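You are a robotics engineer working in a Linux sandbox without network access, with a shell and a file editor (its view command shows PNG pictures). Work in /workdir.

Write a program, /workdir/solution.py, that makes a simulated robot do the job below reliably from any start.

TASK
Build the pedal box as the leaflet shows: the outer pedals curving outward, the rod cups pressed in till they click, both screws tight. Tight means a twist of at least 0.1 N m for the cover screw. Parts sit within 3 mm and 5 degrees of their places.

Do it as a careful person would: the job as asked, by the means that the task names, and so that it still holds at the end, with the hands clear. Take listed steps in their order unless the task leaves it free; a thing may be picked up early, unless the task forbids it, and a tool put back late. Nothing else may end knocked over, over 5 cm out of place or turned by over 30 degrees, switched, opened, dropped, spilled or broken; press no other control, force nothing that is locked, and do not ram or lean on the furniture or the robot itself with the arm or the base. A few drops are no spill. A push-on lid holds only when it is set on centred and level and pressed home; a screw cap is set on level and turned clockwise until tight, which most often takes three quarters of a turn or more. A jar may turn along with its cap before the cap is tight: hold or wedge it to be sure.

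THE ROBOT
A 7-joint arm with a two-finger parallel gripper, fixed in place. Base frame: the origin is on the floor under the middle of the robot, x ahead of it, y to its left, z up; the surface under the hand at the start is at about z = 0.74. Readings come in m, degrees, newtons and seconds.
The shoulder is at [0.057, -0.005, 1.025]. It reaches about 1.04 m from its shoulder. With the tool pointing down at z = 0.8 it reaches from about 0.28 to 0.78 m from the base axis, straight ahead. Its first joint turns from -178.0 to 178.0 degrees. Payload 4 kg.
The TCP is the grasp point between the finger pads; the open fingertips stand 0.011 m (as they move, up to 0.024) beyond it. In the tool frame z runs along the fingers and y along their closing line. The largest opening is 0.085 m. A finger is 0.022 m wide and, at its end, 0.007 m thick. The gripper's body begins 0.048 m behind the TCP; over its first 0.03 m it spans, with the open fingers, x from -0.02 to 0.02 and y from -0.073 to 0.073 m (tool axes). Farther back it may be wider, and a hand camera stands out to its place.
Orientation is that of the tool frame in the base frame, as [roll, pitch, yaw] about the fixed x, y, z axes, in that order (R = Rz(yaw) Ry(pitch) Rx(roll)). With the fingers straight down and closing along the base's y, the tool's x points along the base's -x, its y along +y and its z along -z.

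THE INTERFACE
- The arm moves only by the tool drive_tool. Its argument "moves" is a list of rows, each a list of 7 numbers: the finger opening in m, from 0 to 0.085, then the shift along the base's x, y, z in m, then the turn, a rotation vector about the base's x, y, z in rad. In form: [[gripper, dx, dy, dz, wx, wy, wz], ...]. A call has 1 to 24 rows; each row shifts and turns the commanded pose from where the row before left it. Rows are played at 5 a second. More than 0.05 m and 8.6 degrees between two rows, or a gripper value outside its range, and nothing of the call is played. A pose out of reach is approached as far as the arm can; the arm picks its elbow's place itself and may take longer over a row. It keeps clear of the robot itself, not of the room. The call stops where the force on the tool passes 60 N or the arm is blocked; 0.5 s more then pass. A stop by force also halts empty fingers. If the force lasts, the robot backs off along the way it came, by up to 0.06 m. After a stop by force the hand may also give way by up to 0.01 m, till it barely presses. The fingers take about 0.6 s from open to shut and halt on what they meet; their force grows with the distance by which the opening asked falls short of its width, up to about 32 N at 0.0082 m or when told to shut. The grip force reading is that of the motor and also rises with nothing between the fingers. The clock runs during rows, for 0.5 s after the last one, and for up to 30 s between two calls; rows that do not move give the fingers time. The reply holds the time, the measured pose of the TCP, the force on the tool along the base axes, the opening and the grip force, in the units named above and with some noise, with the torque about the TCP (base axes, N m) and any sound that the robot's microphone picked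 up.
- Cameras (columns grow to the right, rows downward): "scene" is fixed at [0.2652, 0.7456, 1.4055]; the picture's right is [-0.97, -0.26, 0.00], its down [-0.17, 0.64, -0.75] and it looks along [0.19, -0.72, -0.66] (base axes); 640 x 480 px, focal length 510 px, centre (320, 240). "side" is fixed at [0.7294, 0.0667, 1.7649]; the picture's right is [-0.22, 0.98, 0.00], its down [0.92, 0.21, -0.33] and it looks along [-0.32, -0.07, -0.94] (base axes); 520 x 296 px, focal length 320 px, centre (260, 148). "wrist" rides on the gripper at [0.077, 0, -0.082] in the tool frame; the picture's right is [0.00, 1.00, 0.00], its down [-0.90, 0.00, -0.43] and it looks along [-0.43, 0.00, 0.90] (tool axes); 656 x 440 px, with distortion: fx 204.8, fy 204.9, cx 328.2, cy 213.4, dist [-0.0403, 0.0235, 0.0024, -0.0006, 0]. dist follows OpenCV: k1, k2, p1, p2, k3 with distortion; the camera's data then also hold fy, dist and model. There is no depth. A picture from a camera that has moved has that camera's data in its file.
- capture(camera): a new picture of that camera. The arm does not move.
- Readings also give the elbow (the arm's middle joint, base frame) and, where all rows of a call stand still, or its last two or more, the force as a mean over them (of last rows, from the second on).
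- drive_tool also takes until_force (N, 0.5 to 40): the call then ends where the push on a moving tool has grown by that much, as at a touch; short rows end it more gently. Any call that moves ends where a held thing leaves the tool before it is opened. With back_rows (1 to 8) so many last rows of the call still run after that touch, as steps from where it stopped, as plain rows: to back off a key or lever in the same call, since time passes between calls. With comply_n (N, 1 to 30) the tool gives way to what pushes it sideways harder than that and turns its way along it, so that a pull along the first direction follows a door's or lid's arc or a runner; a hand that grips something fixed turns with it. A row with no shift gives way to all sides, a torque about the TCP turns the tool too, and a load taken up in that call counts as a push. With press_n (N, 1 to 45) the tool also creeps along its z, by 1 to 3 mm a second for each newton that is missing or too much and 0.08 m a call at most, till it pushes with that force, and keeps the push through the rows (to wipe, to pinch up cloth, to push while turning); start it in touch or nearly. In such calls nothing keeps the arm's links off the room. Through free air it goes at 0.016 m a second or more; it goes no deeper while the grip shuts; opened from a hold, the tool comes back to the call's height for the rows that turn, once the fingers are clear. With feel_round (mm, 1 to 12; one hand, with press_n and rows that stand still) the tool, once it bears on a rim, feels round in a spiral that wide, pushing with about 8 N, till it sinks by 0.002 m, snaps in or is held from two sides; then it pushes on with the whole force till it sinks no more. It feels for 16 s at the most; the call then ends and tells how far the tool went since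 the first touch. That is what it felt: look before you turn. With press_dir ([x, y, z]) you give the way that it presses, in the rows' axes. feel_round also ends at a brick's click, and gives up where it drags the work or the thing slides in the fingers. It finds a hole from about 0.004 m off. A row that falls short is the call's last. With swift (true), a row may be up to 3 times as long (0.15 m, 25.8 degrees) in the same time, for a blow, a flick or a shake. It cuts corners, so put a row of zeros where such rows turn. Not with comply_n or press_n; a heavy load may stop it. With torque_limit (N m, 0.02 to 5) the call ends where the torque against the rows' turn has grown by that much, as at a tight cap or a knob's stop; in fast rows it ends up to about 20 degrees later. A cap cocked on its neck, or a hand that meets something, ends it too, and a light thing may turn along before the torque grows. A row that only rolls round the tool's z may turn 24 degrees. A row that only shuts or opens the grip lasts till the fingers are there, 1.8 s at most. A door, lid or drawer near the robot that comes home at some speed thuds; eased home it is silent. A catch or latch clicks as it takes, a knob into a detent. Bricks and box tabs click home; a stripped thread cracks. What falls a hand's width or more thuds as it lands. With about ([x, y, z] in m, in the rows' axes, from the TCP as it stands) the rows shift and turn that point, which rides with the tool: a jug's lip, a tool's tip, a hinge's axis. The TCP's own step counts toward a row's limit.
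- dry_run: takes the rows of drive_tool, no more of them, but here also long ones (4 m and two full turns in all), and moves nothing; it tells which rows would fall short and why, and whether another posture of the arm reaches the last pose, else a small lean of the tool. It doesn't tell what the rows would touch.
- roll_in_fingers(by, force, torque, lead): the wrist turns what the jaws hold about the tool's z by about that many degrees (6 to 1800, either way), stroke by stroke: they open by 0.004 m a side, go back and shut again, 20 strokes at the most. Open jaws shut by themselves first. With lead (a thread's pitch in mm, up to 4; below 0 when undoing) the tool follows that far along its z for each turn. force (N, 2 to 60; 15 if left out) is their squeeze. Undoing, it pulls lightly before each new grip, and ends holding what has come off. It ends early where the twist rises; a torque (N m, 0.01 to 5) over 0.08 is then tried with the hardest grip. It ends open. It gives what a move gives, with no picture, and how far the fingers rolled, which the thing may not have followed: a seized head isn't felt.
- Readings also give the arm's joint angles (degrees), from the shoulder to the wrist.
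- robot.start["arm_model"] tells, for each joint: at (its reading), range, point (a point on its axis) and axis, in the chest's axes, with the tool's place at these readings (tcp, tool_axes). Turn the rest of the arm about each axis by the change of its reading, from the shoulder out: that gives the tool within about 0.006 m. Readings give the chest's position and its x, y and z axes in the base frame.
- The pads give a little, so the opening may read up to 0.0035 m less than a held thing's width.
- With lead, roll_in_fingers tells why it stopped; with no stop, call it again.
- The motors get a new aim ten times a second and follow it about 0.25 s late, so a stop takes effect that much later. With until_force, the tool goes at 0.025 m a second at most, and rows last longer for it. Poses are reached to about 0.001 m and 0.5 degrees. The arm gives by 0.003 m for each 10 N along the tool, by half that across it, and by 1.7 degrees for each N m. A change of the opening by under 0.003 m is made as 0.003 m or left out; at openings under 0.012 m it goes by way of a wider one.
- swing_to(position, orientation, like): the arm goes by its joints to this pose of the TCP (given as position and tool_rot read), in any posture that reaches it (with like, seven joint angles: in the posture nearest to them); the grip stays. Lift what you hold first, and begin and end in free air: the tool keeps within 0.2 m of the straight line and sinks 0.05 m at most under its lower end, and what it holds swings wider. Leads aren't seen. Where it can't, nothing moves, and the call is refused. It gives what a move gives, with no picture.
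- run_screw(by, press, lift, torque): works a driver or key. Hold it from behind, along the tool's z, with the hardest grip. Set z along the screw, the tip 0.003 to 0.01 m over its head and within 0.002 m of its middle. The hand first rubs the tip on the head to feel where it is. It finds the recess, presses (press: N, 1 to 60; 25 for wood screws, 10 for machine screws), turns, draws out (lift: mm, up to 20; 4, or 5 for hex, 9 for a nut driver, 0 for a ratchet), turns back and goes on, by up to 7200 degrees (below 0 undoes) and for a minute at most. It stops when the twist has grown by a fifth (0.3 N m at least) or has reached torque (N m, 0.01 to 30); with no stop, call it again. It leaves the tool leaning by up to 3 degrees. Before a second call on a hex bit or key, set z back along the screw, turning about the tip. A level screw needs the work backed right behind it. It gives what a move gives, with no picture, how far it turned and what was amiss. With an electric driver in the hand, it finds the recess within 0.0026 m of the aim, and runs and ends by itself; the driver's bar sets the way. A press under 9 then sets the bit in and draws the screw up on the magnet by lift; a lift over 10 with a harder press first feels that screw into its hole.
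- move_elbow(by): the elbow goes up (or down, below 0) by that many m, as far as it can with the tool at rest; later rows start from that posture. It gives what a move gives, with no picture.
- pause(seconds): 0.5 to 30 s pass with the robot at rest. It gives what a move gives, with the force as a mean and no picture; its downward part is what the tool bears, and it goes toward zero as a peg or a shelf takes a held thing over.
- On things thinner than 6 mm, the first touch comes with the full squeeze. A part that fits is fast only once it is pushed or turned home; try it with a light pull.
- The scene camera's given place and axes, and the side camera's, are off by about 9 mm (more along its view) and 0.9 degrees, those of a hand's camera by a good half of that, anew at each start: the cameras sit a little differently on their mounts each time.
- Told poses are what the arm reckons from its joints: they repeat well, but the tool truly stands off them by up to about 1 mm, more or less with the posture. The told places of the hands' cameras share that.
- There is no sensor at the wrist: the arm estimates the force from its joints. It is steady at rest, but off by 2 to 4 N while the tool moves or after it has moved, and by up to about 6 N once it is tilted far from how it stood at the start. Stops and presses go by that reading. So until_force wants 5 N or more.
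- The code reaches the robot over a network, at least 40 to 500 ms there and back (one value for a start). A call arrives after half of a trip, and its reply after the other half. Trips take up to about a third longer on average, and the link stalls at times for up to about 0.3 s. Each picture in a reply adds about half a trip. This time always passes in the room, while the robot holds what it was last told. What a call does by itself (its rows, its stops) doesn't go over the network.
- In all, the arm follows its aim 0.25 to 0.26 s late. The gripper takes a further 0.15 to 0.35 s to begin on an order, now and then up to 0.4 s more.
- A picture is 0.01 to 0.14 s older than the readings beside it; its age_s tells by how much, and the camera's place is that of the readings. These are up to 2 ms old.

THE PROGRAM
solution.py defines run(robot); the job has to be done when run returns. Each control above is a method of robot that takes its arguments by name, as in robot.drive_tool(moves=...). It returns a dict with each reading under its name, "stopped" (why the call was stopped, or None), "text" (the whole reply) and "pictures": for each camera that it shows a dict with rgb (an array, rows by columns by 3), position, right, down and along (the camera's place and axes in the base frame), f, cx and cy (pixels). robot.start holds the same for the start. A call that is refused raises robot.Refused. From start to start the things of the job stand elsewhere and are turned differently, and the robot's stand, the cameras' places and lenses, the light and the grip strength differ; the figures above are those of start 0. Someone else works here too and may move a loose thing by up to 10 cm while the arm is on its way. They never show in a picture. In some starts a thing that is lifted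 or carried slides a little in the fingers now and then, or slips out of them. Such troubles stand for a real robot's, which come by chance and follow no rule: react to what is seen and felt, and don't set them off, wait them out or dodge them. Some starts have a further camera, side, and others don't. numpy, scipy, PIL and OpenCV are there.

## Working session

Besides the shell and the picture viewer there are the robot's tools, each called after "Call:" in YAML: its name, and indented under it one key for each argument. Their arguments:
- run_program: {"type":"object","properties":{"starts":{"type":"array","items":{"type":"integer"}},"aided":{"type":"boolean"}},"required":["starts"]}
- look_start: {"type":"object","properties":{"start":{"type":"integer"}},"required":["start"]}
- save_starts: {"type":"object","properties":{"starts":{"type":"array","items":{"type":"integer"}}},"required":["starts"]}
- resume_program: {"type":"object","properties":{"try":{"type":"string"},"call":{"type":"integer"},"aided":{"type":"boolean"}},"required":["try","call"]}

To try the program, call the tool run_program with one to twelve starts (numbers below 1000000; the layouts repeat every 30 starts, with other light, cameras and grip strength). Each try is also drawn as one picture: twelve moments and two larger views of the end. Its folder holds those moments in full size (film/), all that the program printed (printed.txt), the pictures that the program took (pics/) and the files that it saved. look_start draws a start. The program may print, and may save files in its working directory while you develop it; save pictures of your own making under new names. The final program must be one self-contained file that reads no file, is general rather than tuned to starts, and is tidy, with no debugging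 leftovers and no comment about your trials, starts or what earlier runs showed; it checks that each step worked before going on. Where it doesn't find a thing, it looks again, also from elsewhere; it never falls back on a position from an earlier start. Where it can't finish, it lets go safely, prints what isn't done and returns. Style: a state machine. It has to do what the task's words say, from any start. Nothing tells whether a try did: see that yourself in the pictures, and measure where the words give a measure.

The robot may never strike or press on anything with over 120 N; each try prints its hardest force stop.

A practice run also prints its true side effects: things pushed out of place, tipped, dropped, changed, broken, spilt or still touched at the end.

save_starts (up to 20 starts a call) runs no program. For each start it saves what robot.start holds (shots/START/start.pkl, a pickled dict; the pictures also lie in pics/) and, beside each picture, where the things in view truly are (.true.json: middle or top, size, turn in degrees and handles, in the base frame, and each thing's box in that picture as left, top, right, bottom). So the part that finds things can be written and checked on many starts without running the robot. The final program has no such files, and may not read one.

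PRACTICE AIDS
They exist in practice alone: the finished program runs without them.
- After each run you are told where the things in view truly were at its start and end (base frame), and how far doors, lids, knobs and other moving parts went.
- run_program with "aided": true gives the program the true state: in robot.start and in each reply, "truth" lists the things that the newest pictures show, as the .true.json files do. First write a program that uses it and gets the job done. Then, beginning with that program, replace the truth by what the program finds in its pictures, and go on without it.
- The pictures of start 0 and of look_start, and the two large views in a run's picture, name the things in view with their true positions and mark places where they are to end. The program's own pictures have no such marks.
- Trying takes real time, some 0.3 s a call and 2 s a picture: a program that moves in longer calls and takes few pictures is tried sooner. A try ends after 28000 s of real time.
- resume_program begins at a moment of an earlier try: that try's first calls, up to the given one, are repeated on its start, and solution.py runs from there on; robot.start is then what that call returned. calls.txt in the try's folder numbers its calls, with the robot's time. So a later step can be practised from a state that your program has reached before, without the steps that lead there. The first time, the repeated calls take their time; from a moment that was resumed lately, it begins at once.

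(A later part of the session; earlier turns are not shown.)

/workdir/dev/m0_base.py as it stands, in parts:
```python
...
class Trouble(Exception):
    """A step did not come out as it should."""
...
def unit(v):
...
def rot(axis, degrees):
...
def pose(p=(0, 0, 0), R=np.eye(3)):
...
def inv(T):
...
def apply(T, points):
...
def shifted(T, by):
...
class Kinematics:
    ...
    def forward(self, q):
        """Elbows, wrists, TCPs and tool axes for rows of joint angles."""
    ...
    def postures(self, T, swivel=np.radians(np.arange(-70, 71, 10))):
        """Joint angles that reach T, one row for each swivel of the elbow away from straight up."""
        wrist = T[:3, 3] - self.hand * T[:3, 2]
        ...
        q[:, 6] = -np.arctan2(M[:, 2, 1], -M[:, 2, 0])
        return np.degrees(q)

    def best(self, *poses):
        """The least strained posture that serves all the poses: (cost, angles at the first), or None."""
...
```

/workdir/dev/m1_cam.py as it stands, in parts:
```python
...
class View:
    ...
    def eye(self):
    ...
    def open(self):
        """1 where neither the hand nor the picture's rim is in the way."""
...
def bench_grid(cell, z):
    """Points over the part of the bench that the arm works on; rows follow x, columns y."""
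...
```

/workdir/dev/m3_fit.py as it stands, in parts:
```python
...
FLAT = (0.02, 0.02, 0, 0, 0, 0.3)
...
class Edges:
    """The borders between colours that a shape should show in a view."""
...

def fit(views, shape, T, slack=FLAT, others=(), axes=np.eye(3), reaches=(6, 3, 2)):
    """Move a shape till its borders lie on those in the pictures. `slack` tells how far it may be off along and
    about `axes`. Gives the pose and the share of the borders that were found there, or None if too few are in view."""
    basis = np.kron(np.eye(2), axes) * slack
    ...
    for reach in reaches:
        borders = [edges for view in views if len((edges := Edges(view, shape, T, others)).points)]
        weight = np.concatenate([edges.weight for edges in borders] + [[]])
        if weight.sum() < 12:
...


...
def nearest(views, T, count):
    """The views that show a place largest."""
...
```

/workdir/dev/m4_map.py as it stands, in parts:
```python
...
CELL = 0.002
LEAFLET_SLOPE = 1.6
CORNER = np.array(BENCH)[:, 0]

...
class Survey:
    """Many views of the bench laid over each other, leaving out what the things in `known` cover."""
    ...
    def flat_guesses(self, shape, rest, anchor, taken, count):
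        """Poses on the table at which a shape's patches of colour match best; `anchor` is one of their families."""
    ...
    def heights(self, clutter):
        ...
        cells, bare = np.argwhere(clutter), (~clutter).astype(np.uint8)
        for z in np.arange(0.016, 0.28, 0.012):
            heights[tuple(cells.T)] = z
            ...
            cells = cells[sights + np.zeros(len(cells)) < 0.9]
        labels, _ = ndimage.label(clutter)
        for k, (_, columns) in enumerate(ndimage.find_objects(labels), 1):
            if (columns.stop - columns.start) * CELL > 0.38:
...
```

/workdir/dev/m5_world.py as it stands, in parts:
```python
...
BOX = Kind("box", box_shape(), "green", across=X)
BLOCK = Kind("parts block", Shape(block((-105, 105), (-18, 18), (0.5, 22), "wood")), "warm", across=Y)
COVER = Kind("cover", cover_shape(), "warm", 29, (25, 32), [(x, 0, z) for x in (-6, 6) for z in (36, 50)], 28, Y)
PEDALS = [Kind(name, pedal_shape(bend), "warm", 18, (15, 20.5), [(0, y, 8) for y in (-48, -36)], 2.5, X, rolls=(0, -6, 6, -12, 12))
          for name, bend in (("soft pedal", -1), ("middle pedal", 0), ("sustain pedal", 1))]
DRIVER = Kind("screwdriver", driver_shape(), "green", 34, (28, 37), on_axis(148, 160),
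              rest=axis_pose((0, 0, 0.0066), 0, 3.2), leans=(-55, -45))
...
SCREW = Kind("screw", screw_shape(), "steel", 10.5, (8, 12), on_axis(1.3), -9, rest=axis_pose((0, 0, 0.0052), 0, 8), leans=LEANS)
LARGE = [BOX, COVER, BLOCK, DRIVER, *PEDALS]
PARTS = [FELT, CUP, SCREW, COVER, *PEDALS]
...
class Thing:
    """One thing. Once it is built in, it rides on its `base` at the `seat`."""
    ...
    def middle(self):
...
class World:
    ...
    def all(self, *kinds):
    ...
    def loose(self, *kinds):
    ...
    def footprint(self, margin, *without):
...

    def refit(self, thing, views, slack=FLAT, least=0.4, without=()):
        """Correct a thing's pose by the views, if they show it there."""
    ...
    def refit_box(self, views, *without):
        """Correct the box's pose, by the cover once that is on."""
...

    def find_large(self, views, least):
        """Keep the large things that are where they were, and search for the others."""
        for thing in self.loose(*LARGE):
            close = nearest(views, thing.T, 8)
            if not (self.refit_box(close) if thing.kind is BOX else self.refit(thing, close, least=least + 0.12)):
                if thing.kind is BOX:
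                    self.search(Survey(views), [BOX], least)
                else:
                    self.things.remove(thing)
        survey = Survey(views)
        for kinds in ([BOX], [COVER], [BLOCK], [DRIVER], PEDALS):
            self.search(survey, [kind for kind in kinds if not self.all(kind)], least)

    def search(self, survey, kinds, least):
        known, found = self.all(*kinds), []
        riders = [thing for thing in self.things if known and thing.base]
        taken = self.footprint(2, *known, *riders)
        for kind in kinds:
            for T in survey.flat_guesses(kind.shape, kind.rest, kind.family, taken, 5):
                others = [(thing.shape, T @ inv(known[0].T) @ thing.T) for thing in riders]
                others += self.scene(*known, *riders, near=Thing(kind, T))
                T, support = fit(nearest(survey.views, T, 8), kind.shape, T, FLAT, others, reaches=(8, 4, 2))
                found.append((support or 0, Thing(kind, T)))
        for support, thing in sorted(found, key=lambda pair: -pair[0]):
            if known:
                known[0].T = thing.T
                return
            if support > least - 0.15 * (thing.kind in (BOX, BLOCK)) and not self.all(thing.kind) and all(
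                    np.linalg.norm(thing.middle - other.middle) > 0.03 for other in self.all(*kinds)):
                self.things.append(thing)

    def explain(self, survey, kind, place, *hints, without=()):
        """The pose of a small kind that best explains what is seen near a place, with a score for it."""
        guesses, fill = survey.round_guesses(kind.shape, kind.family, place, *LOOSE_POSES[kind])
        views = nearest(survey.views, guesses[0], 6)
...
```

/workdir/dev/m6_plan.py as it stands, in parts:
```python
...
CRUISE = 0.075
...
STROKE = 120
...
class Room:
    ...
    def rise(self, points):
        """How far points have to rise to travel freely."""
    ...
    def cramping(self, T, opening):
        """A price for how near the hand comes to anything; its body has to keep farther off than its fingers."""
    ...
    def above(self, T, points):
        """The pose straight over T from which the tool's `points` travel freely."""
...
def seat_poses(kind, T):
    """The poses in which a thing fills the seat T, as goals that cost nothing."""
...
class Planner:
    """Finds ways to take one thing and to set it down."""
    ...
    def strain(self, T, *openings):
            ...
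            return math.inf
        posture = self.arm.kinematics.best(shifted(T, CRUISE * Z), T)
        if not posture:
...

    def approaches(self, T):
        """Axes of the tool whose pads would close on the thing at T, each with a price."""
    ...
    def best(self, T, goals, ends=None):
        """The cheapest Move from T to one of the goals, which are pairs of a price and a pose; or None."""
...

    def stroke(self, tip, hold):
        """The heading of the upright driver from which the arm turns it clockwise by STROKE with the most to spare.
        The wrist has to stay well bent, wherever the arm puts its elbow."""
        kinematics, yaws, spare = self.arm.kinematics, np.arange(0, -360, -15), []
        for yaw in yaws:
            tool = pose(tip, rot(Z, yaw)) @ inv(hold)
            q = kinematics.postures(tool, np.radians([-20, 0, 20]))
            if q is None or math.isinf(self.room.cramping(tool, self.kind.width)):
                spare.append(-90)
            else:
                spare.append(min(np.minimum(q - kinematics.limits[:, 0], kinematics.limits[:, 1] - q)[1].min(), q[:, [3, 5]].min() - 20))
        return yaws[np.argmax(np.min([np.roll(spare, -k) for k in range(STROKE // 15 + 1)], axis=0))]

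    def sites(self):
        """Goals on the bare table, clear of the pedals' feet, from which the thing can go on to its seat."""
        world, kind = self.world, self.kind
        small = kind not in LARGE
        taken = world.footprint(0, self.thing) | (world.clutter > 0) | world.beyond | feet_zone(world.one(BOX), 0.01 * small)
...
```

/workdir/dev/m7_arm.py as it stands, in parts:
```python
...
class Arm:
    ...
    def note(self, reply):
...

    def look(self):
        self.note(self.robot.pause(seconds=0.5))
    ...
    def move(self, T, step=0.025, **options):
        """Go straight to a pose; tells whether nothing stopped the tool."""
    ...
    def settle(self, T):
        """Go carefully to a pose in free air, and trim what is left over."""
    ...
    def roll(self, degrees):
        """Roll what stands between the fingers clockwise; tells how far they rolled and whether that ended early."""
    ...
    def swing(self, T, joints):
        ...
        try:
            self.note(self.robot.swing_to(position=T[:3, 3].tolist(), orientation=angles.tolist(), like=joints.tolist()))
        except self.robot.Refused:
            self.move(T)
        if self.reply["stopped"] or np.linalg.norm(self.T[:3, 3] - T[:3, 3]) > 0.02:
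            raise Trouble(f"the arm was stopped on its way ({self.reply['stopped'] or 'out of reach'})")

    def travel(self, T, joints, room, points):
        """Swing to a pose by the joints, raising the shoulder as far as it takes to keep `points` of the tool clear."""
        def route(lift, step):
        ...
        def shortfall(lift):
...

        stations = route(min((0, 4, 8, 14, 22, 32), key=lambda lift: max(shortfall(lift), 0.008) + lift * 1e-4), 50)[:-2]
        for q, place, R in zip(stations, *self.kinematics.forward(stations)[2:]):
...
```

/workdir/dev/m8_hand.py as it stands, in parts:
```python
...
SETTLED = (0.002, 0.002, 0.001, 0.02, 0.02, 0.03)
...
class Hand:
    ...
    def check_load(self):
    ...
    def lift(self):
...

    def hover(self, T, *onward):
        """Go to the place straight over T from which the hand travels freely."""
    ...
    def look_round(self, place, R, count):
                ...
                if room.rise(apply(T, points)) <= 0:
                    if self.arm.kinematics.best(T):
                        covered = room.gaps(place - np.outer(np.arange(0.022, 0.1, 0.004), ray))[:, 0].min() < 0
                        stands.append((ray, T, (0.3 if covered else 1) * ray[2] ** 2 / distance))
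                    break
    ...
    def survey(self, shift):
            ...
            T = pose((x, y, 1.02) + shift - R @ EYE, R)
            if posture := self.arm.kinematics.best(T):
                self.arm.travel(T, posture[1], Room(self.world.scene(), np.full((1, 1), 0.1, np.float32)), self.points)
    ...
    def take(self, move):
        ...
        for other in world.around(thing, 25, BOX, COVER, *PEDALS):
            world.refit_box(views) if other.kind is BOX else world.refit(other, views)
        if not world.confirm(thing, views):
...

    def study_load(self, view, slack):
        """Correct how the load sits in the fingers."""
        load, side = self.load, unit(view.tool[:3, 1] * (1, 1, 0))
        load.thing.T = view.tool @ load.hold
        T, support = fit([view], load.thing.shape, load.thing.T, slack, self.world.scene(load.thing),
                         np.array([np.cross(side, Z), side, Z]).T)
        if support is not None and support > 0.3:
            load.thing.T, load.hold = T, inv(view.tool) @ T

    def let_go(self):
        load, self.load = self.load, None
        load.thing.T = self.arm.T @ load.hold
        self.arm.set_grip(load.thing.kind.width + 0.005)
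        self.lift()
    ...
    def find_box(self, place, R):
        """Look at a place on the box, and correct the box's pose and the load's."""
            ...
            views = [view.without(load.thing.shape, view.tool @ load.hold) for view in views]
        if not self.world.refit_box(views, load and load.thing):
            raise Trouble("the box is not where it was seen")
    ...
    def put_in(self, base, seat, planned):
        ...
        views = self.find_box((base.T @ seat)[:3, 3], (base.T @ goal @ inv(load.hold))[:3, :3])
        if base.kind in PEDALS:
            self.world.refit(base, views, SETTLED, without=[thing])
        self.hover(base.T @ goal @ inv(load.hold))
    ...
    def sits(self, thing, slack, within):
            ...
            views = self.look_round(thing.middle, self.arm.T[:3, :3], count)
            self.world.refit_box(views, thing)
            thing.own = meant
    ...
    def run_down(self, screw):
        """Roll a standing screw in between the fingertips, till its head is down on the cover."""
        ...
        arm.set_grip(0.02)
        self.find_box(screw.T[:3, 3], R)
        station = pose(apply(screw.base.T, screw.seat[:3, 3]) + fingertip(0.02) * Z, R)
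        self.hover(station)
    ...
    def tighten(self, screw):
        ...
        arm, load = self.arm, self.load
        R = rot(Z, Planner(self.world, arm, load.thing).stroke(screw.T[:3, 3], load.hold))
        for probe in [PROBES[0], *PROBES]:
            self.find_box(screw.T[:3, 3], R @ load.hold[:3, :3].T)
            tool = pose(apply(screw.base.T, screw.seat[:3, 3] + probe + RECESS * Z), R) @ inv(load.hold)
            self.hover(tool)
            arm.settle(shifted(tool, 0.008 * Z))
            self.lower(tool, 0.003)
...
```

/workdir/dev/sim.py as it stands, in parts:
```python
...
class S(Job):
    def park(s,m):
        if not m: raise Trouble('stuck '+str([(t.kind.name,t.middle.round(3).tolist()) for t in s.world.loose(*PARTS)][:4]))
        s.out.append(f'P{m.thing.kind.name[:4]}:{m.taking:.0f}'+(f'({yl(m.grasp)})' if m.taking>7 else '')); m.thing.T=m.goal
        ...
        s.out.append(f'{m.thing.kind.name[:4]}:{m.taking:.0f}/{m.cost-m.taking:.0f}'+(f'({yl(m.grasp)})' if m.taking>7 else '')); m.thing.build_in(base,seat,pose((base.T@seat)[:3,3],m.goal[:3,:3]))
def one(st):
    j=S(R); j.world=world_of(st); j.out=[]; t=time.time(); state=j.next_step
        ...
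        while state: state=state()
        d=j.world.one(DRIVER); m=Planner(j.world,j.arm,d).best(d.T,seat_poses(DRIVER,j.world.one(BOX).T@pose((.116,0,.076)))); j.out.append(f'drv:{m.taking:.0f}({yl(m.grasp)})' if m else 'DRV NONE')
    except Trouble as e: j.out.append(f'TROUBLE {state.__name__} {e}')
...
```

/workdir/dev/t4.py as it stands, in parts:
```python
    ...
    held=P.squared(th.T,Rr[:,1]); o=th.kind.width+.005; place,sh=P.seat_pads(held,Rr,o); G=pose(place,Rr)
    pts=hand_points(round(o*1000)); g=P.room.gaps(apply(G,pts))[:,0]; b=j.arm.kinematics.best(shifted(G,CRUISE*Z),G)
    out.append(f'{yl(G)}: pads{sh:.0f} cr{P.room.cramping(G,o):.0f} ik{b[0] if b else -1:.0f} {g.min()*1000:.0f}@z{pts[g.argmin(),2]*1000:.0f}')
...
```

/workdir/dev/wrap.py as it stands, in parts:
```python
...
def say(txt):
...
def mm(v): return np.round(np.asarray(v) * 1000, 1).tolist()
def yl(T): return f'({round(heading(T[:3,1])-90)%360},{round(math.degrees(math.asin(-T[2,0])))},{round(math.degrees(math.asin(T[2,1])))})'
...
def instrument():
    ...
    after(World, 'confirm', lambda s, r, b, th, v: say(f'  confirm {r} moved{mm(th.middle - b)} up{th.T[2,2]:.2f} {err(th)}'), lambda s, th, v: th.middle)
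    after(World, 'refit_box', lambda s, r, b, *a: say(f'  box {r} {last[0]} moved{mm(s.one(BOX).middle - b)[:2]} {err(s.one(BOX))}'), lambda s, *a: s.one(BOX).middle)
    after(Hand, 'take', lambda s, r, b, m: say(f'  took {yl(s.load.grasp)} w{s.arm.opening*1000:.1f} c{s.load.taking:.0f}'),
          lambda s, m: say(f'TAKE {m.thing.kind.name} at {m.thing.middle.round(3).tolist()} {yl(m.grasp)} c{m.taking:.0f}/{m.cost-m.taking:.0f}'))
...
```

View /workdir/tmp/a.png

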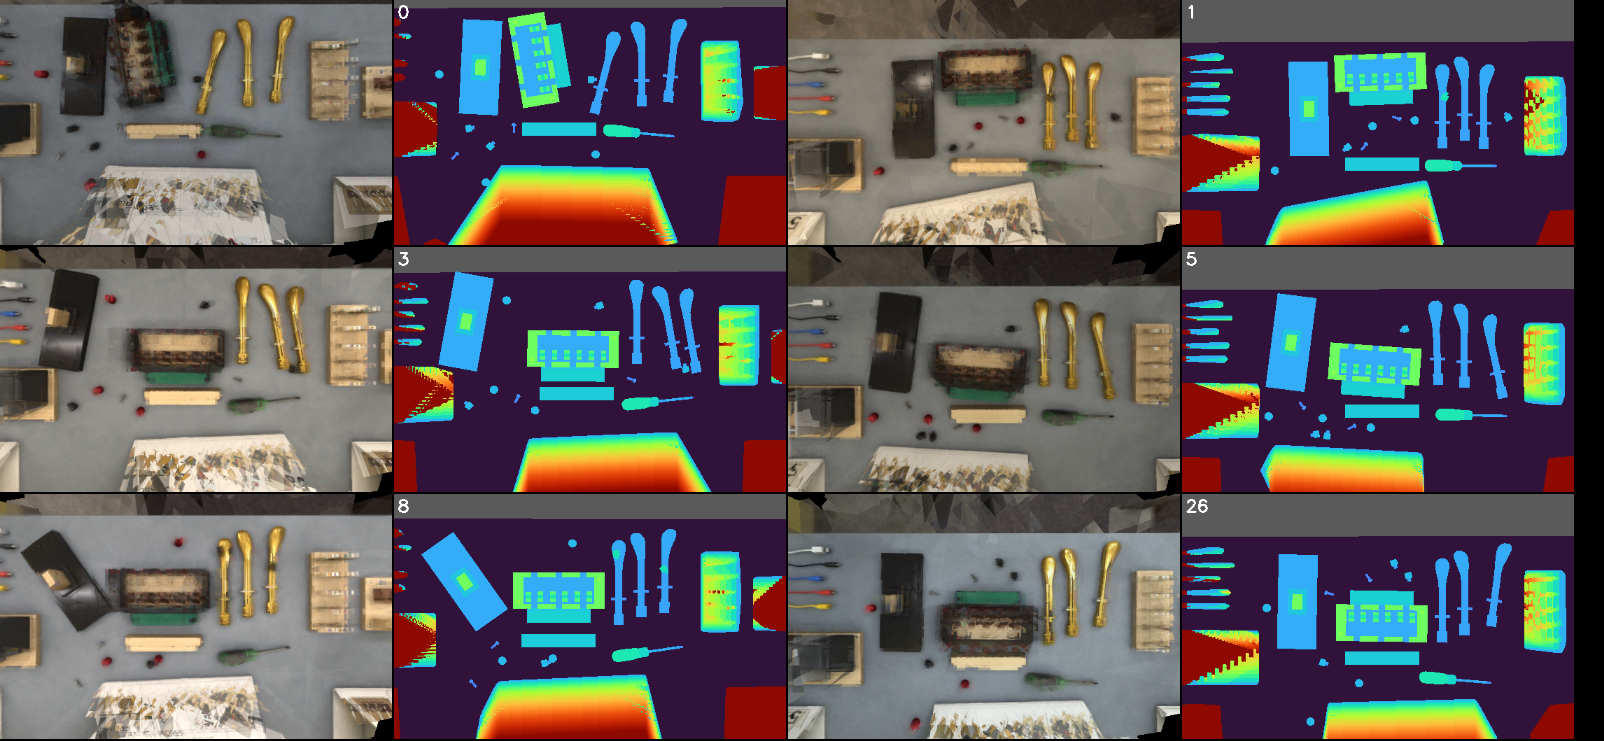

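```bash
cd /workdir/dev; cat > ed.py <<'E'
class F:
    def __init__(s,f): s.f=f; s.s=open(f).read()
    def r(s,a,b):
        assert s.s.count(a)==1,(s.f,s.s.count(a),a); s.s=s.s.replace(a,b); return s
    def cut(s,a,b,new):
        i=s.s.index(a); j=s.s.index(b,i) if b else len(s.s); s.s=s.s[:i]+new+s.s[j:]; return s
    def w(s): open(s.f,'w').write(s.s)
E
python - <<'E'
from ed import F
F('m0_base.py').r('''"""Joint angles that reach T, one row for each swivel of the elbow away from straight up."""''',
 '''"""Joint angles that reach T: a row for each swivel of the elbow away from straight up, and again with the
        wrist bent the other way."""''').r('''        return np.degrees(q)
''','''        flipped = q * (1, 1, 1, 1, 1, -1, 1) - np.sign(q) * (0, 0, 0, 0, math.pi, 0, math.pi)
        return np.degrees(np.r_[q, flipped])

    def spare(self, q):
        """How many degrees postures are away from the joints' ends and from a straight elbow or wrist."""
        ends = np.minimum(q - self.limits[:, 0], self.limits[:, 1] - q).min(axis=-1)
        return np.min([ends, q[..., 3] - 12, np.abs(q[..., 5]) - 8], axis=0)
''').cut('    def best(self, *poses):',None,'''    def best(self, near, *poses):
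        """The least strained posture that serves all the poses, not too far from the angles `near`:
        (cost, angles at the first pose), or None."""
        rows = [self.postures(T) for T in poses]
        if any(q is None for q in rows):
            return None
        q = np.array(rows)
        spare = self.spare(q).min(axis=0) * (np.abs(q - q[0]).max(axis=(0, 2)) < 100)
        swivel = np.tile(np.linspace(-1, 1, q.shape[1] // 2), 2)
        cost = 1.5 * swivel ** 2 + 2 * (np.maximum(0, 25 - spare) / 20) ** 2 + np.abs(q[0] - near).max(axis=1) / 400
        k = np.argmin(np.where(spare > 4, cost, np.inf))
        return (float(cost[k]), q[0, k]) if spare[k] > 4 else None
''').w()

F('m7_arm.py').r('''    def look(self):''','''    def posture(self, *poses):
        return self.kinematics.best(self.joints, *poses)

    def look(self):''').cut('        stations = route(min(',None,'''        lift = next((lift for lift in (0, 4, 8, 14, 22, 32, 45) if shortfall(lift) < 0.009), None)
        if lift is None:
            raise Trouble("the arm has no clear way")
        stations = route(lift, 50)[:-2]
        for q, place, R in zip(stations, *self.kinematics.forward(stations)[2:]):
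            self.swing(pose(place, R), q)
        self.swing(T, joints)
''').r('''        try:
            self.note(self.robot.swing_to(position=T[:3, 3].tolist(), orientation=angles.tolist(), like=joints.tolist()))
        except self.robot.Refused:
            self.move(T)
''','''        try:
            self.note(self.robot.swing_to(position=T[:3, 3].tolist(), orientation=angles.tolist(), like=joints.tolist()))
        except self.robot.Refused:
            self.move(T)
''').w()

F('m6_plan.py').cut('        posture = self.arm.kinematics.best(shifted','    def approaches','''        posture = self.arm.posture(shifted(T, CRUISE * Z), T)
        return cramping + posture[0] if posture else math.inf

''').cut('    def stroke(','    def sites(','''    def stroke(self, tip, hold):
        """The upright driver's axes from which the arm turns it clockwise by STROKE with the most to spare, wherever
        it puts its elbow; and the posture for that."""
        kinematics, turns = self.arm.kinematics, [rot(Z, -yaw) for yaw in range(0, 360, 15)]
        q = np.zeros((len(turns), 6, 7))
        for row, R in zip(q, turns):
            tool = pose(tip, R) @ inv(hold)
            postures = kinematics.postures(tool, np.radians([-20, 0, 20]))
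            if postures is not None and math.isfinite(self.room.cramping(tool, self.kind.width)):
                row[:] = postures
        steady = np.abs(q - np.roll(q, -1, axis=0)).max(axis=2) < 60
        spare = (np.minimum(kinematics.spare(q), np.abs(q[..., 5]) - 20) - 90 * ~steady).reshape(-1, 2, 3).min(axis=2)
        spare = np.min([np.roll(spare, -k, axis=0) for k in range(STROKE // 15 + 1)], axis=0)
        k, side = np.unravel_index(spare.argmax(), spare.shape)
        return turns[k], q[k, 3 * side + 1], spare.max()

''').w()

F('m8_hand.py').cut('    def hover(','    def look(self)','''    def hover(self, T, like=None):
        """Go to the place straight over T from which the hand travels freely, in a posture `like` the given angles."""
        room, points = self.room, self.points
        if room.rise(apply(self.arm.T, points)) > 0.002:
            self.lift()
        top = room.above(T, points)
        posture = self.arm.posture(top, T) if like is None else self.arm.kinematics.best(like, top, T, pull=1 / 30)
        if not posture:
            raise Trouble("a place is out of reach")
        self.arm.travel(top, posture[1], room, points)
        self.check_load()

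''').r('''                    if self.arm.kinematics.best(T):
''','''                    if posture := self.arm.posture(T):
''').r('(0.3 if covered else 1) * ray[2] ** 2 / distance))','(0.3 if covered else 1) * ray[2] ** 2 / distance / (2 + posture[0])))'
).r('if posture := self.arm.kinematics.best(T):','if posture := self.arm.posture(T):'
).r('''        if base.kind in PEDALS:
''','''        if base.base:
''').r('''        R = rot(Z, Planner(self.world, arm, load.thing).stroke(screw.T[:3, 3], load.hold))
''','''        R, joints, _ = Planner(self.world, arm, load.thing).stroke(screw.T[:3, 3], load.hold)
''').r('''            self.hover(tool)
            arm.settle(shifted(tool, 0.008 * Z))''','''            self.hover(tool, joints)
            arm.settle(shifted(tool, 0.008 * Z))''').r('''            self.find_box(screw.T[:3, 3], R @ load.hold[:3, :3].T)
''','''            self.world.refit(screw.base, self.find_box(screw.T[:3, 3], R @ load.hold[:3, :3].T), SETTLED)
''').r('''        self.find_box(screw.T[:3, 3], R)
''','''        self.world.refit(screw.base, self.find_box(screw.T[:3, 3], R), SETTLED)
''').cut('    def study_load(','    def let_go(','''    def study_load(self, view, slack):
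        """Correct how the load sits in the fingers; a large change has to explain the picture clearly better."""
        load, side = self.load, unit(view.tool[:3, 1] * (1, 1, 0))
        thing, axes = load.thing, np.array([np.cross(side, Z), side, Z]).T
        thing.T = view.tool @ load.hold
        others = self.world.scene(thing)
        before = fit([view], thing.shape, thing.T, np.zeros(6), others, reaches=(2,))[1] or 0
        T, support = fit([view], thing.shape, thing.T, slack, others, axes)
        change = np.linalg.norm(apply(T, thing.shape.middle) - thing.middle)
        if (support or 0) > max(0.35, before + 0.2 * (change > 0.0012)):
            thing.T, load.hold = T, inv(view.tool) @ T

''').w()
F('m0_base.py').r('def best(self, near, *poses):','def best(self, near, *poses, pull=1 / 400):').r('max(axis=1) / 400','max(axis=1) * pull').w()

F('m3_fit.py').r('''def fit(views, shape, T, slack=FLAT, others=(), axes=np.eye(3), reaches=(6, 3, 2)):
    """Move a shape till its borders lie on those in the pictures. `slack` tells how far it may be off along and
    about `axes`. Gives''','''def borders_of(views, body, T, others):
    """The Edges of pairs of shape and pose that make up one body at T, with their points in the body's frame."""
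    borders, scene = [], [(shape, T @ offset) for shape, offset in body]
    for view, (k, (shape, offset)) in itertools.product(views, enumerate(body)):
        edges = Edges(view, *scene[k], [*scene[:k], *scene[k + 1:], *others])
        edges.points = apply(offset, edges.points)
        borders += [edges] * bool(len(edges.points))
    return borders


def fit(views, shape, T, slack=FLAT, others=(), axes=np.eye(3), reaches=(6, 3, 2), riders=()):
    """Move a shape and its `riders` till their borders lie on those in the pictures. `slack` tells how far it may be
    off along and about `axes`. Gives''').r('''[edges for view in views if len((edges := Edges(view, shape, T, others)).points)]
        weight''','''borders_of(views, [(shape, np.eye(4)), *riders], T, others)
        weight''').w()

F('m5_world.py').cut('    def refit(self','    def find_large','''    def riders(self, thing, *without):
        """What is built into a thing, or into those."""
        direct = [other for other in self.things if other.base is thing and other not in without]
        return direct + [rider for other in direct for rider in self.riders(other, *without)]

    def match(self, thing, views, T, slack=FLAT, without=(), reaches=(6, 3, 2)):
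        """The pose near T at which a thing and its riders fit the views, and how well."""
        riders = self.riders(thing, *without)
        return fit(views, thing.shape, T, slack, self.scene(thing, *riders, *without, near=Thing(thing.kind, T)),
                   reaches=reaches, riders=[(rider.shape, inv(thing.T) @ rider.T) for rider in riders if rider.kind in LARGE])

    def refit(self, thing, views, slack=FLAT, least=0.4, without=()):
        """Correct a thing's pose by the views, if they show it there."""
        T, support = self.match(thing, views, thing.T, slack, without)
        if (support or 0) < least - 0.12 * (thing.kind in (BOX, BLOCK)):
            return False
        thing.T = T
        return True

''').cut('    def find_large','    def explain','''    def find_large(self, views, least):
        """Keep the large things that are where they were, and search for the others."""
        survey = Survey(views)
        for thing in self.loose(*LARGE):
            if not self.refit(thing, nearest(views, thing.T, 8), least=least + 0.04):
                if thing.kind is BOX:
                    self.follow_box(survey)
                else:
                    self.things.remove(thing)
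        for kinds in ([BOX], [COVER], [BLOCK], [DRIVER], PEDALS):
            found = [pair for kind in kinds if not self.all(kind) for pair in self.search(survey, Thing(kind, np.eye(4)))]
            for support, thing in sorted(found, key=lambda pair: -pair[0]):
                if support > least - 0.15 * (thing.kind in (BOX, BLOCK)) and not self.all(thing.kind) and all(
                        np.linalg.norm(thing.middle - other.middle) > 0.03 for other in self.all(*kinds)):
                    self.things.append(thing)

    def search(self, survey, thing, anchor=None):
        """Pairs of a support and a Thing, for the places on the table where a large thing, or its rider `anchor`, may be."""
        anchor, found = anchor or thing, []
        offset, taken = inv(thing.T) @ anchor.T, self.footprint(2, thing, *self.riders(thing))
        rest = thing.kind.rest @ offset
        for T in survey.flat_guesses(anchor.shape, rest, anchor.kind.family, taken, 5):
            T, support = self.match(thing, nearest(survey.views, T, 8), T @ inv(offset), reaches=(8, 4, 2))
            found.append((support or 0, Thing(thing.kind, T)))
        return found

    def follow_box(self, survey):
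        """Find the box again, with all that is built into it."""
        box = self.one(BOX)
        found = [pair for anchor in (box, *self.riders(box)) if anchor.kind in LARGE for pair in self.search(survey, box, anchor)]
        if found:
            box.T = max(found, key=lambda pair: pair[0])[1].T

''').w()
s=open('m8_hand.py').read()
s=s.replace('world.refit_box(views) if other.kind is BOX else world.refit(other, views)','world.refit(other, views)')
s=s.replace('self.world.refit_box(views, load and load.thing)','self.world.refit(self.world.one(BOX), views, without=[load.thing] if load else [])')
s=s.replace('self.world.refit_box(views, thing)','self.world.refit(self.world.one(BOX), views, without=[thing])')
open('m8_hand.py','w').write(s)

F('m4_map.py').r('LEAFLET_SLOPE = 1.6\n','LEAFLET_WIDTH, LEAFLET_SLOPE, TALLEST, TALLEST_IN_FRONT = 0.42, 2.0, 0.27, 0.11\n').r('np.arange(0.016, 0.28, 0.012)','np.arange(0.016, TALLEST + 0.01, 0.012)'
).cut('        labels, _ = ndimage.label(clutter)\n        for k, (_, columns)',None,'''        return trim_heights(heights)


def trim_heights(heights):
    """Cut the heights down to the leaflet, which leans back from the clutter's long front edge, and in front of it."""
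    labels, _ = ndimage.label(heights > 0)
    for k, (_, columns) in enumerate(ndimage.find_objects(labels), 1):
        if (columns.stop - columns.start) * CELL > 0.85 * LEAFLET_WIDTH:
            corners = cv2.approxPolyDP(cv2.convexHull(np.argwhere(labels == k).astype(np.int32)), 2, True)[:, 0] * CELL + CORNER
            a, b = max(zip(corners, np.roll(corners, 1, axis=0)), key=lambda ends: ends[1][1] - ends[0][1])
            along, places = unit(b - a), bench_grid(CELL, 0)[..., :2] - (a + b) / 2
            beside, behind = np.abs(places @ along) - LEAFLET_WIDTH / 2, places @ (along[1], -along[0])
            if abs(np.linalg.norm(b - a) - LEAFLET_WIDTH) < 0.04:
                heights = np.where((labels == k) & (beside < 0.12), (beside < 0.008) * np.clip(0.014 + LEAFLET_SLOPE * behind, 0.004, TALLEST), heights)
            heights = np.where(behind < -0.07, np.minimum(heights, TALLEST_IN_FRONT), heights)
    return heights.astype(np.float32)
''').w()
F('wrap.py').cut("    after(World, 'refit_box'","    after(Hand, 'take'","""    after(Hand, 'find_box', lambda s, r, b, *a: say(f'  box {last[0]} moved{mm(s.world.one(BOX).middle - b)[:2]} {err(s.world.one(BOX))}'), lambda s, *a: s.world.one(BOX).middle)
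""").w()
F('sim.py').r('def one(st):','''    def run_down(s):
        for t in s.world.all(SCREW): t.run_down=bool(t.base)
        return s.next_step
    def tighten(s):
        d=s.world.one(DRIVER); P=Planner(s.world,s.arm,d); m=P.best(d.T,seat_poses(DRIVER,s.world.all(SCREW)[0].T))
        s.out.append(f'drv:{m.taking:.0f}({yl(m.grasp)})'+str([round(P.stroke(t.T[:3,3],m.hold)[2]) for t in s.world.all(SCREW)]) if m else 'DRV NONE')
def one(st):''').cut('        d=j.world.one(DRIVER); m=','    except','').r("[(t.kind.name,t.middle.round(3).tolist()) for t in s.world.loose(*PARTS)][:4]","''").w()
F('t4.py').r('j.arm.kinematics.best(','j.arm.posture(').w()
E
python t.py cal 2>&1 | tr '\n' ';'
```

```text
0 40s 0.58/0.17 0.67/0.27 0.47/0.15 ;1 38s 0.77/0.16 0.54/0.18 0.62/0.26 ;2 38s 0.57/0.11 0.56/0.20 0.46/0.39 ;3 37s 0.73/0.18 0.55/0.26 0.64/0.21 ;4 35s 0.82/0.16 0.67/0.21 0.61/0.10 ;5 33s 0.70/0.21 0.63/0.29 0.46/0.13 ;6 38s 0.58/0.18 0.55/0.22 0.52/0.11 ;7 36s 0.56/0.18 0.46/0.22 0.49/0.09 ;8 37s 0.73/0.18 0.48/0.24 0.63/0.17 ;9 33s 0.76/0.16 0.58/0.21 0.52/0.20 ;10 31s 0.71/0.18 0.52/0.27 0.63/0.09 ;11 33s 0.86/0.16 0.41/0.24 0.59/0.00 ;12 32s 0.76/0.17 0.57/0.29 0.58/0.11 ;13 32s 0.76/0.18 0.60/0.30 0.45/0.12 ;14 32s 0.66/0.17 0.53/0.23 0.55/0.16 ;15 33s 0.76/0.19 0.53/0.24 0.59/0.12 ;16 36s 0.79/0.15 0.56/0.20 0.49/0.12 ;17 32s 0.72/0.18 0.51/0.17 0.49/0.24 ;18 35s 0.52/0.18 0.58/0.19 0.60/0.13 ;19 33s 0.59/0.17 0.67/0.20 0.45/0.25 ;20 32s 0.71/0.19 0.51/0.26 0.52/0.24 ;21 33s 0.83/0.19 0.65/0.24 0.00/0.09 ([], ['screw']);22 33s 0.71/0.14 0.52/0.24 0.61/0.25 ;23 34s 0.64/0.15 0.41/0.19 0.58/0.26 (['rod cup [1, -5, 1]'], []);24 32s 0.70/0.17 0.70/0.25 0.46/0.17 ;25 35s 0.63/0.18 0.58/0.11 0.66/0.12 ;26 37s 0.67/0.21 0.69/0.30 0.50/0.16 ;27 37s 0.64/0.18 0.49/0.23 0.66/0.20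 ;28 34s 0.76/0.12 0.57/0.15 0.54/0.30 ;29 35s 0.79/0.18 0.49/0.23 0.62/0.12 ;
```

View /workdir/tmp/a.png

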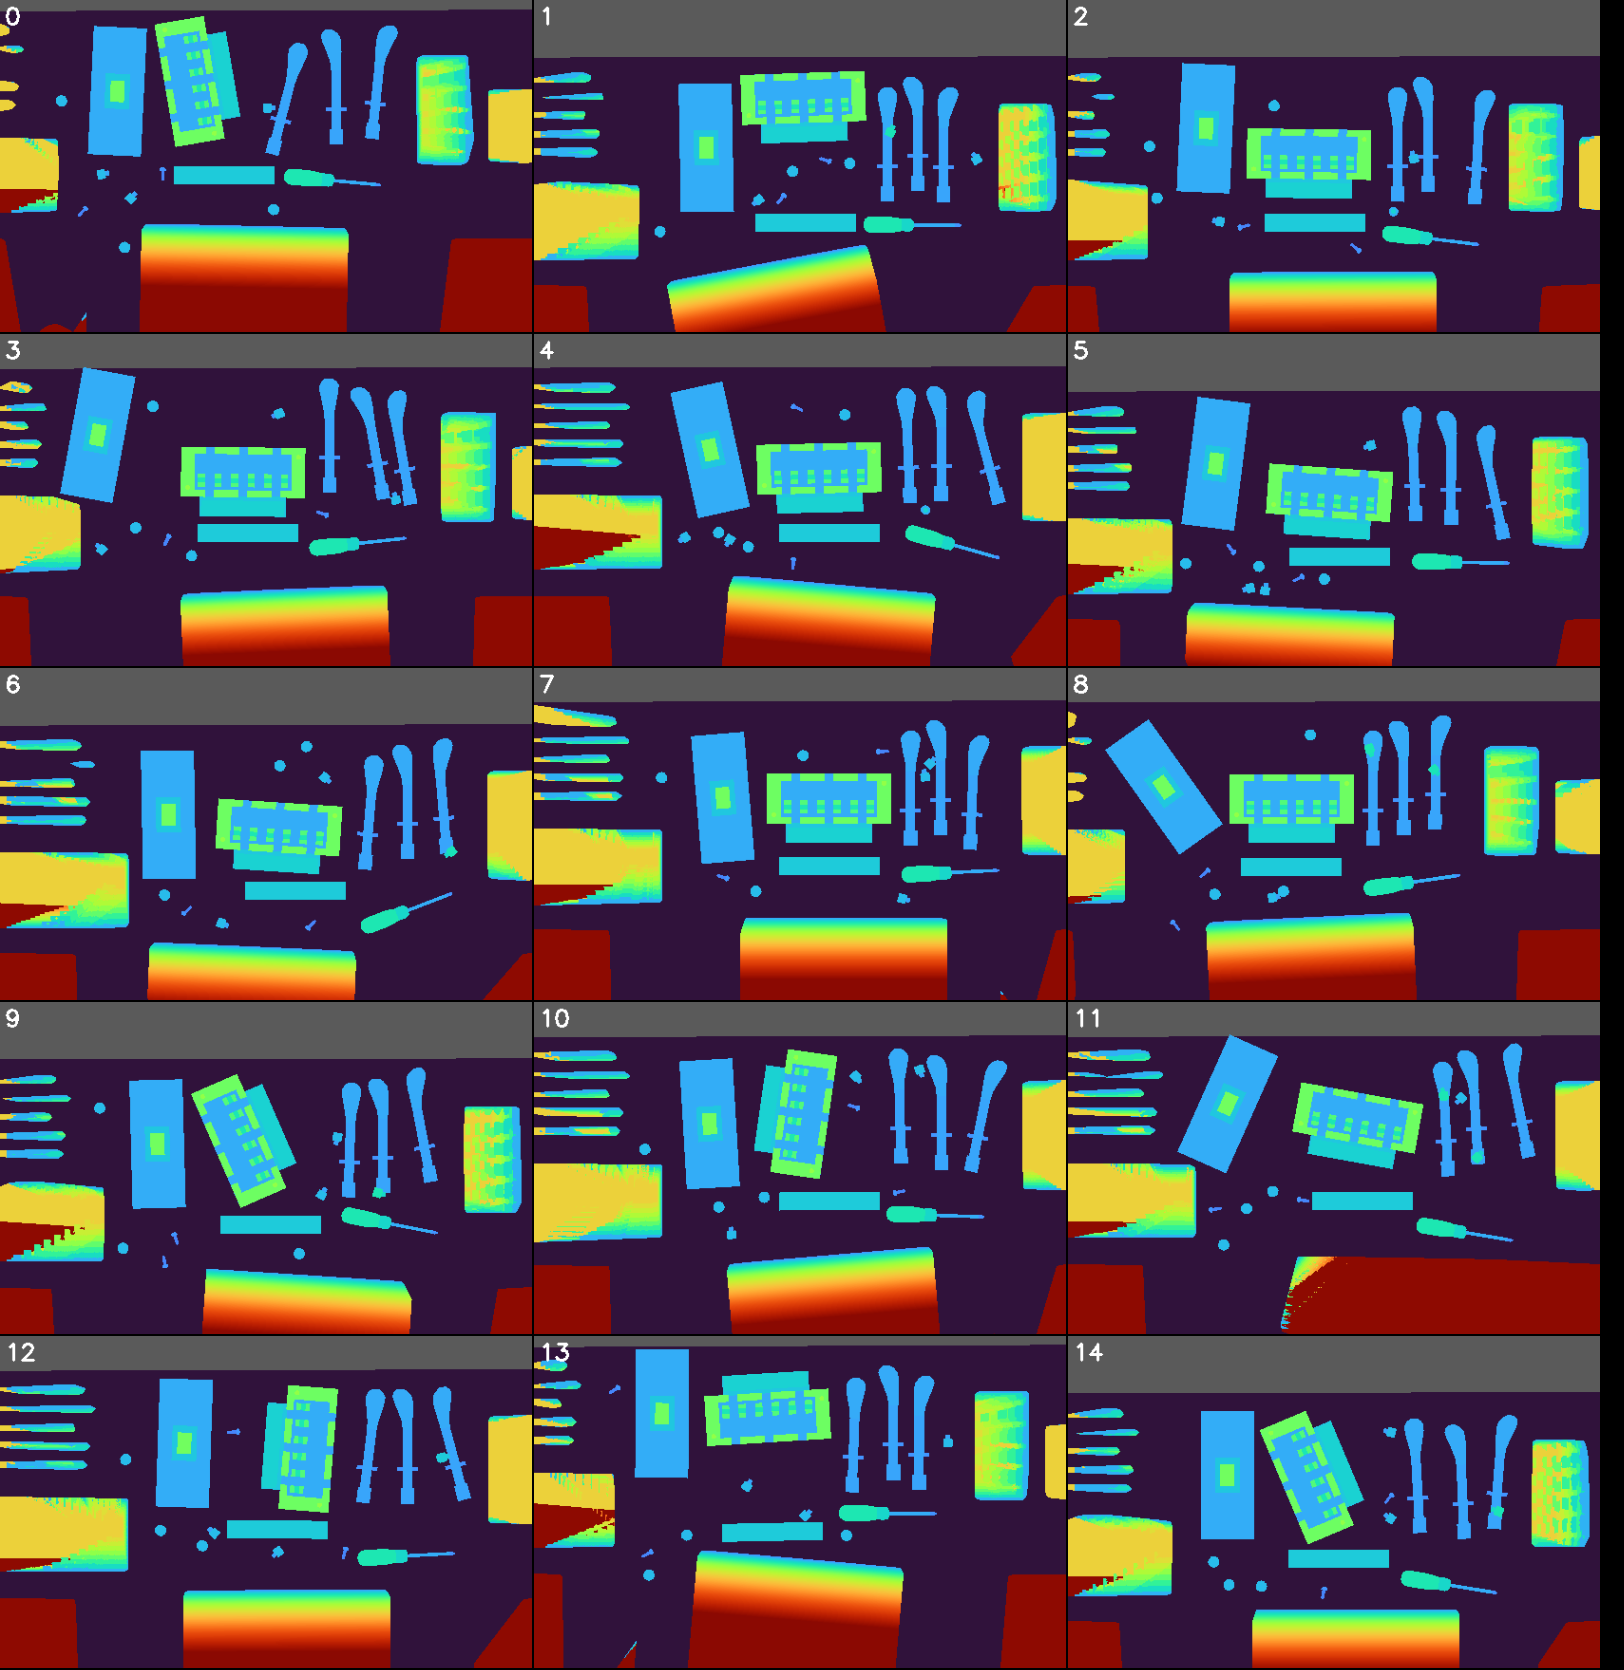

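```bash
cd /workdir/dev; ls -la; wc -l m*.py wrap.py
```

```text
total 264
drwxr-xr-x 2 agent agent  4096 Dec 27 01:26 .
drwxr-xr-x 8 agent agent  4096 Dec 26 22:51 ..
-rw-r--r-- 1 agent agent  1046 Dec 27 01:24 a1.py
-rw-r--r-- 1 agent agent  2447 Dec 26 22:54 ba0.py
-rw-r--r-- 1 agent agent  1402 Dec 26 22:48 base.py
-rw-r--r-- 1 agent agent   768 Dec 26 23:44 c1.py
-rw-r--r-- 1 agent agent   633 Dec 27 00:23 c2.py
-rw-r--r-- 1 agent agent  2123 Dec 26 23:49 dims.py
-rw-r--r-- 1 agent agent  1041 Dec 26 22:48 e1.py
-rw-r--r-- 1 agent agent   734 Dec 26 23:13 e10.py
-rw-r--r-- 1 agent agent   818 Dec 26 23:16 e11.py
-rw-r--r-- 1 agent agent  1038 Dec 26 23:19 e12.py
-rw-r--r-- 1 agent agent   955 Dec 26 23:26 e13.py
-rw-r--r-- 1 agent agent  1134 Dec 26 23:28 e14.py
-rw-r--r-- 1 agent agent  1125 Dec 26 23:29 e15.py
-rw-r--r-- 1 agent agent  1043 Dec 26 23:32 e16.py
-rw-r--r-- 1 agent agent  1641 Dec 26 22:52 e2.py
-rw-r--r-- 1 agent agent  1660 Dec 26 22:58 e3.py
-rw-r--r-- 1 agent agent   822 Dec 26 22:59 e4.py
-rw-r--r-- 1 agent agent  1092 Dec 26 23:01 e5.py
-rw-r--r-- 1 agent agent   937 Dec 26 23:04 e6.py
-rw-r--r-- 1 agent agent  1457 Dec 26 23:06 e7.py
-rw-r--r-- 1 agent agent   539 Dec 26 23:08 e8.py
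-rw-r--r-- 1 agent agent   601 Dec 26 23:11 e9.py
-rw-r--r-- 1 agent agent   318 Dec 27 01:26 ed.py
-rw-r--r-- 1 agent agent  3838 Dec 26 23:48 ex.py
-rw-r--r-- 1 agent agent  6372 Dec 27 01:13 lib.py
-rw-r--r-- 1 agent agent  6096 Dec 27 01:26 m0_base.py
-rw-r--r-- 1 agent agent  5528 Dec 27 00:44 m1_cam.py
-rw-r--r-- 1 agent agent  8327 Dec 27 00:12 m2_shapes.py
-rw-r--r-- 1 agent agent  7299 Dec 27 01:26 m3_fit.py
-rw-r--r-- 1 agent agent 10029 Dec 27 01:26 m4_map.py
-rw-r--r-- 1 agent agent 11826 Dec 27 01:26 m5_world.py
-rw-r--r-- 1 agent agent 10329 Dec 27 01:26 m6_plan.py
-rw-r--r-- 1 agent agent  4794 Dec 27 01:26 m7_arm.py
-rw-r--r-- 1 agent agent 13094 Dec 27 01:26 m8_hand.py
-rw-r--r-- 1 agent agent  7242 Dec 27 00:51 m9_job.py
-rw-r--r-- 1 agent agent  2651 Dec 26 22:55 meas.py
-rw-r--r-- 1 agent agent   945 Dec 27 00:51 mk.py
-rw-r--r-- 1 agent agent   393 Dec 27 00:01 mkcal.py
-rw-r--r-- 1 agent agent   888 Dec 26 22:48 mont.py
-rw-r--r-- 1 agent agent  2108 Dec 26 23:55 old_cal.py
-rw-r--r-- 1 agent agent  1542 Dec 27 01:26 sim.py
-rw-r--r-- 1 agent agent   998 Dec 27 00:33 t.py
-rw-r--r-- 1 agent agent   623 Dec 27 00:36 t2.py
-rw-r--r-- 1 agent agent  1101 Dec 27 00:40 t3.py
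-rw-r--r-- 1 agent agent   862 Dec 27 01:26 t4.py
-rw-r--r-- 1 agent agent  6330 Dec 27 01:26 wrap.py
  159 m0_base.py
  122 m1_cam.py
  161 m2_shapes.py
  132 m3_fit.py
  163 m4_map.py
  231 m5_world.py
  197 m6_plan.py
  101 m7_arm.py
  273 m8_hand.py
  165 m9_job.py
   39 meas.py
   20 mk.py
    6 mkcal.py
   18 mont.py
  120 wrap.py
 1907 total
```

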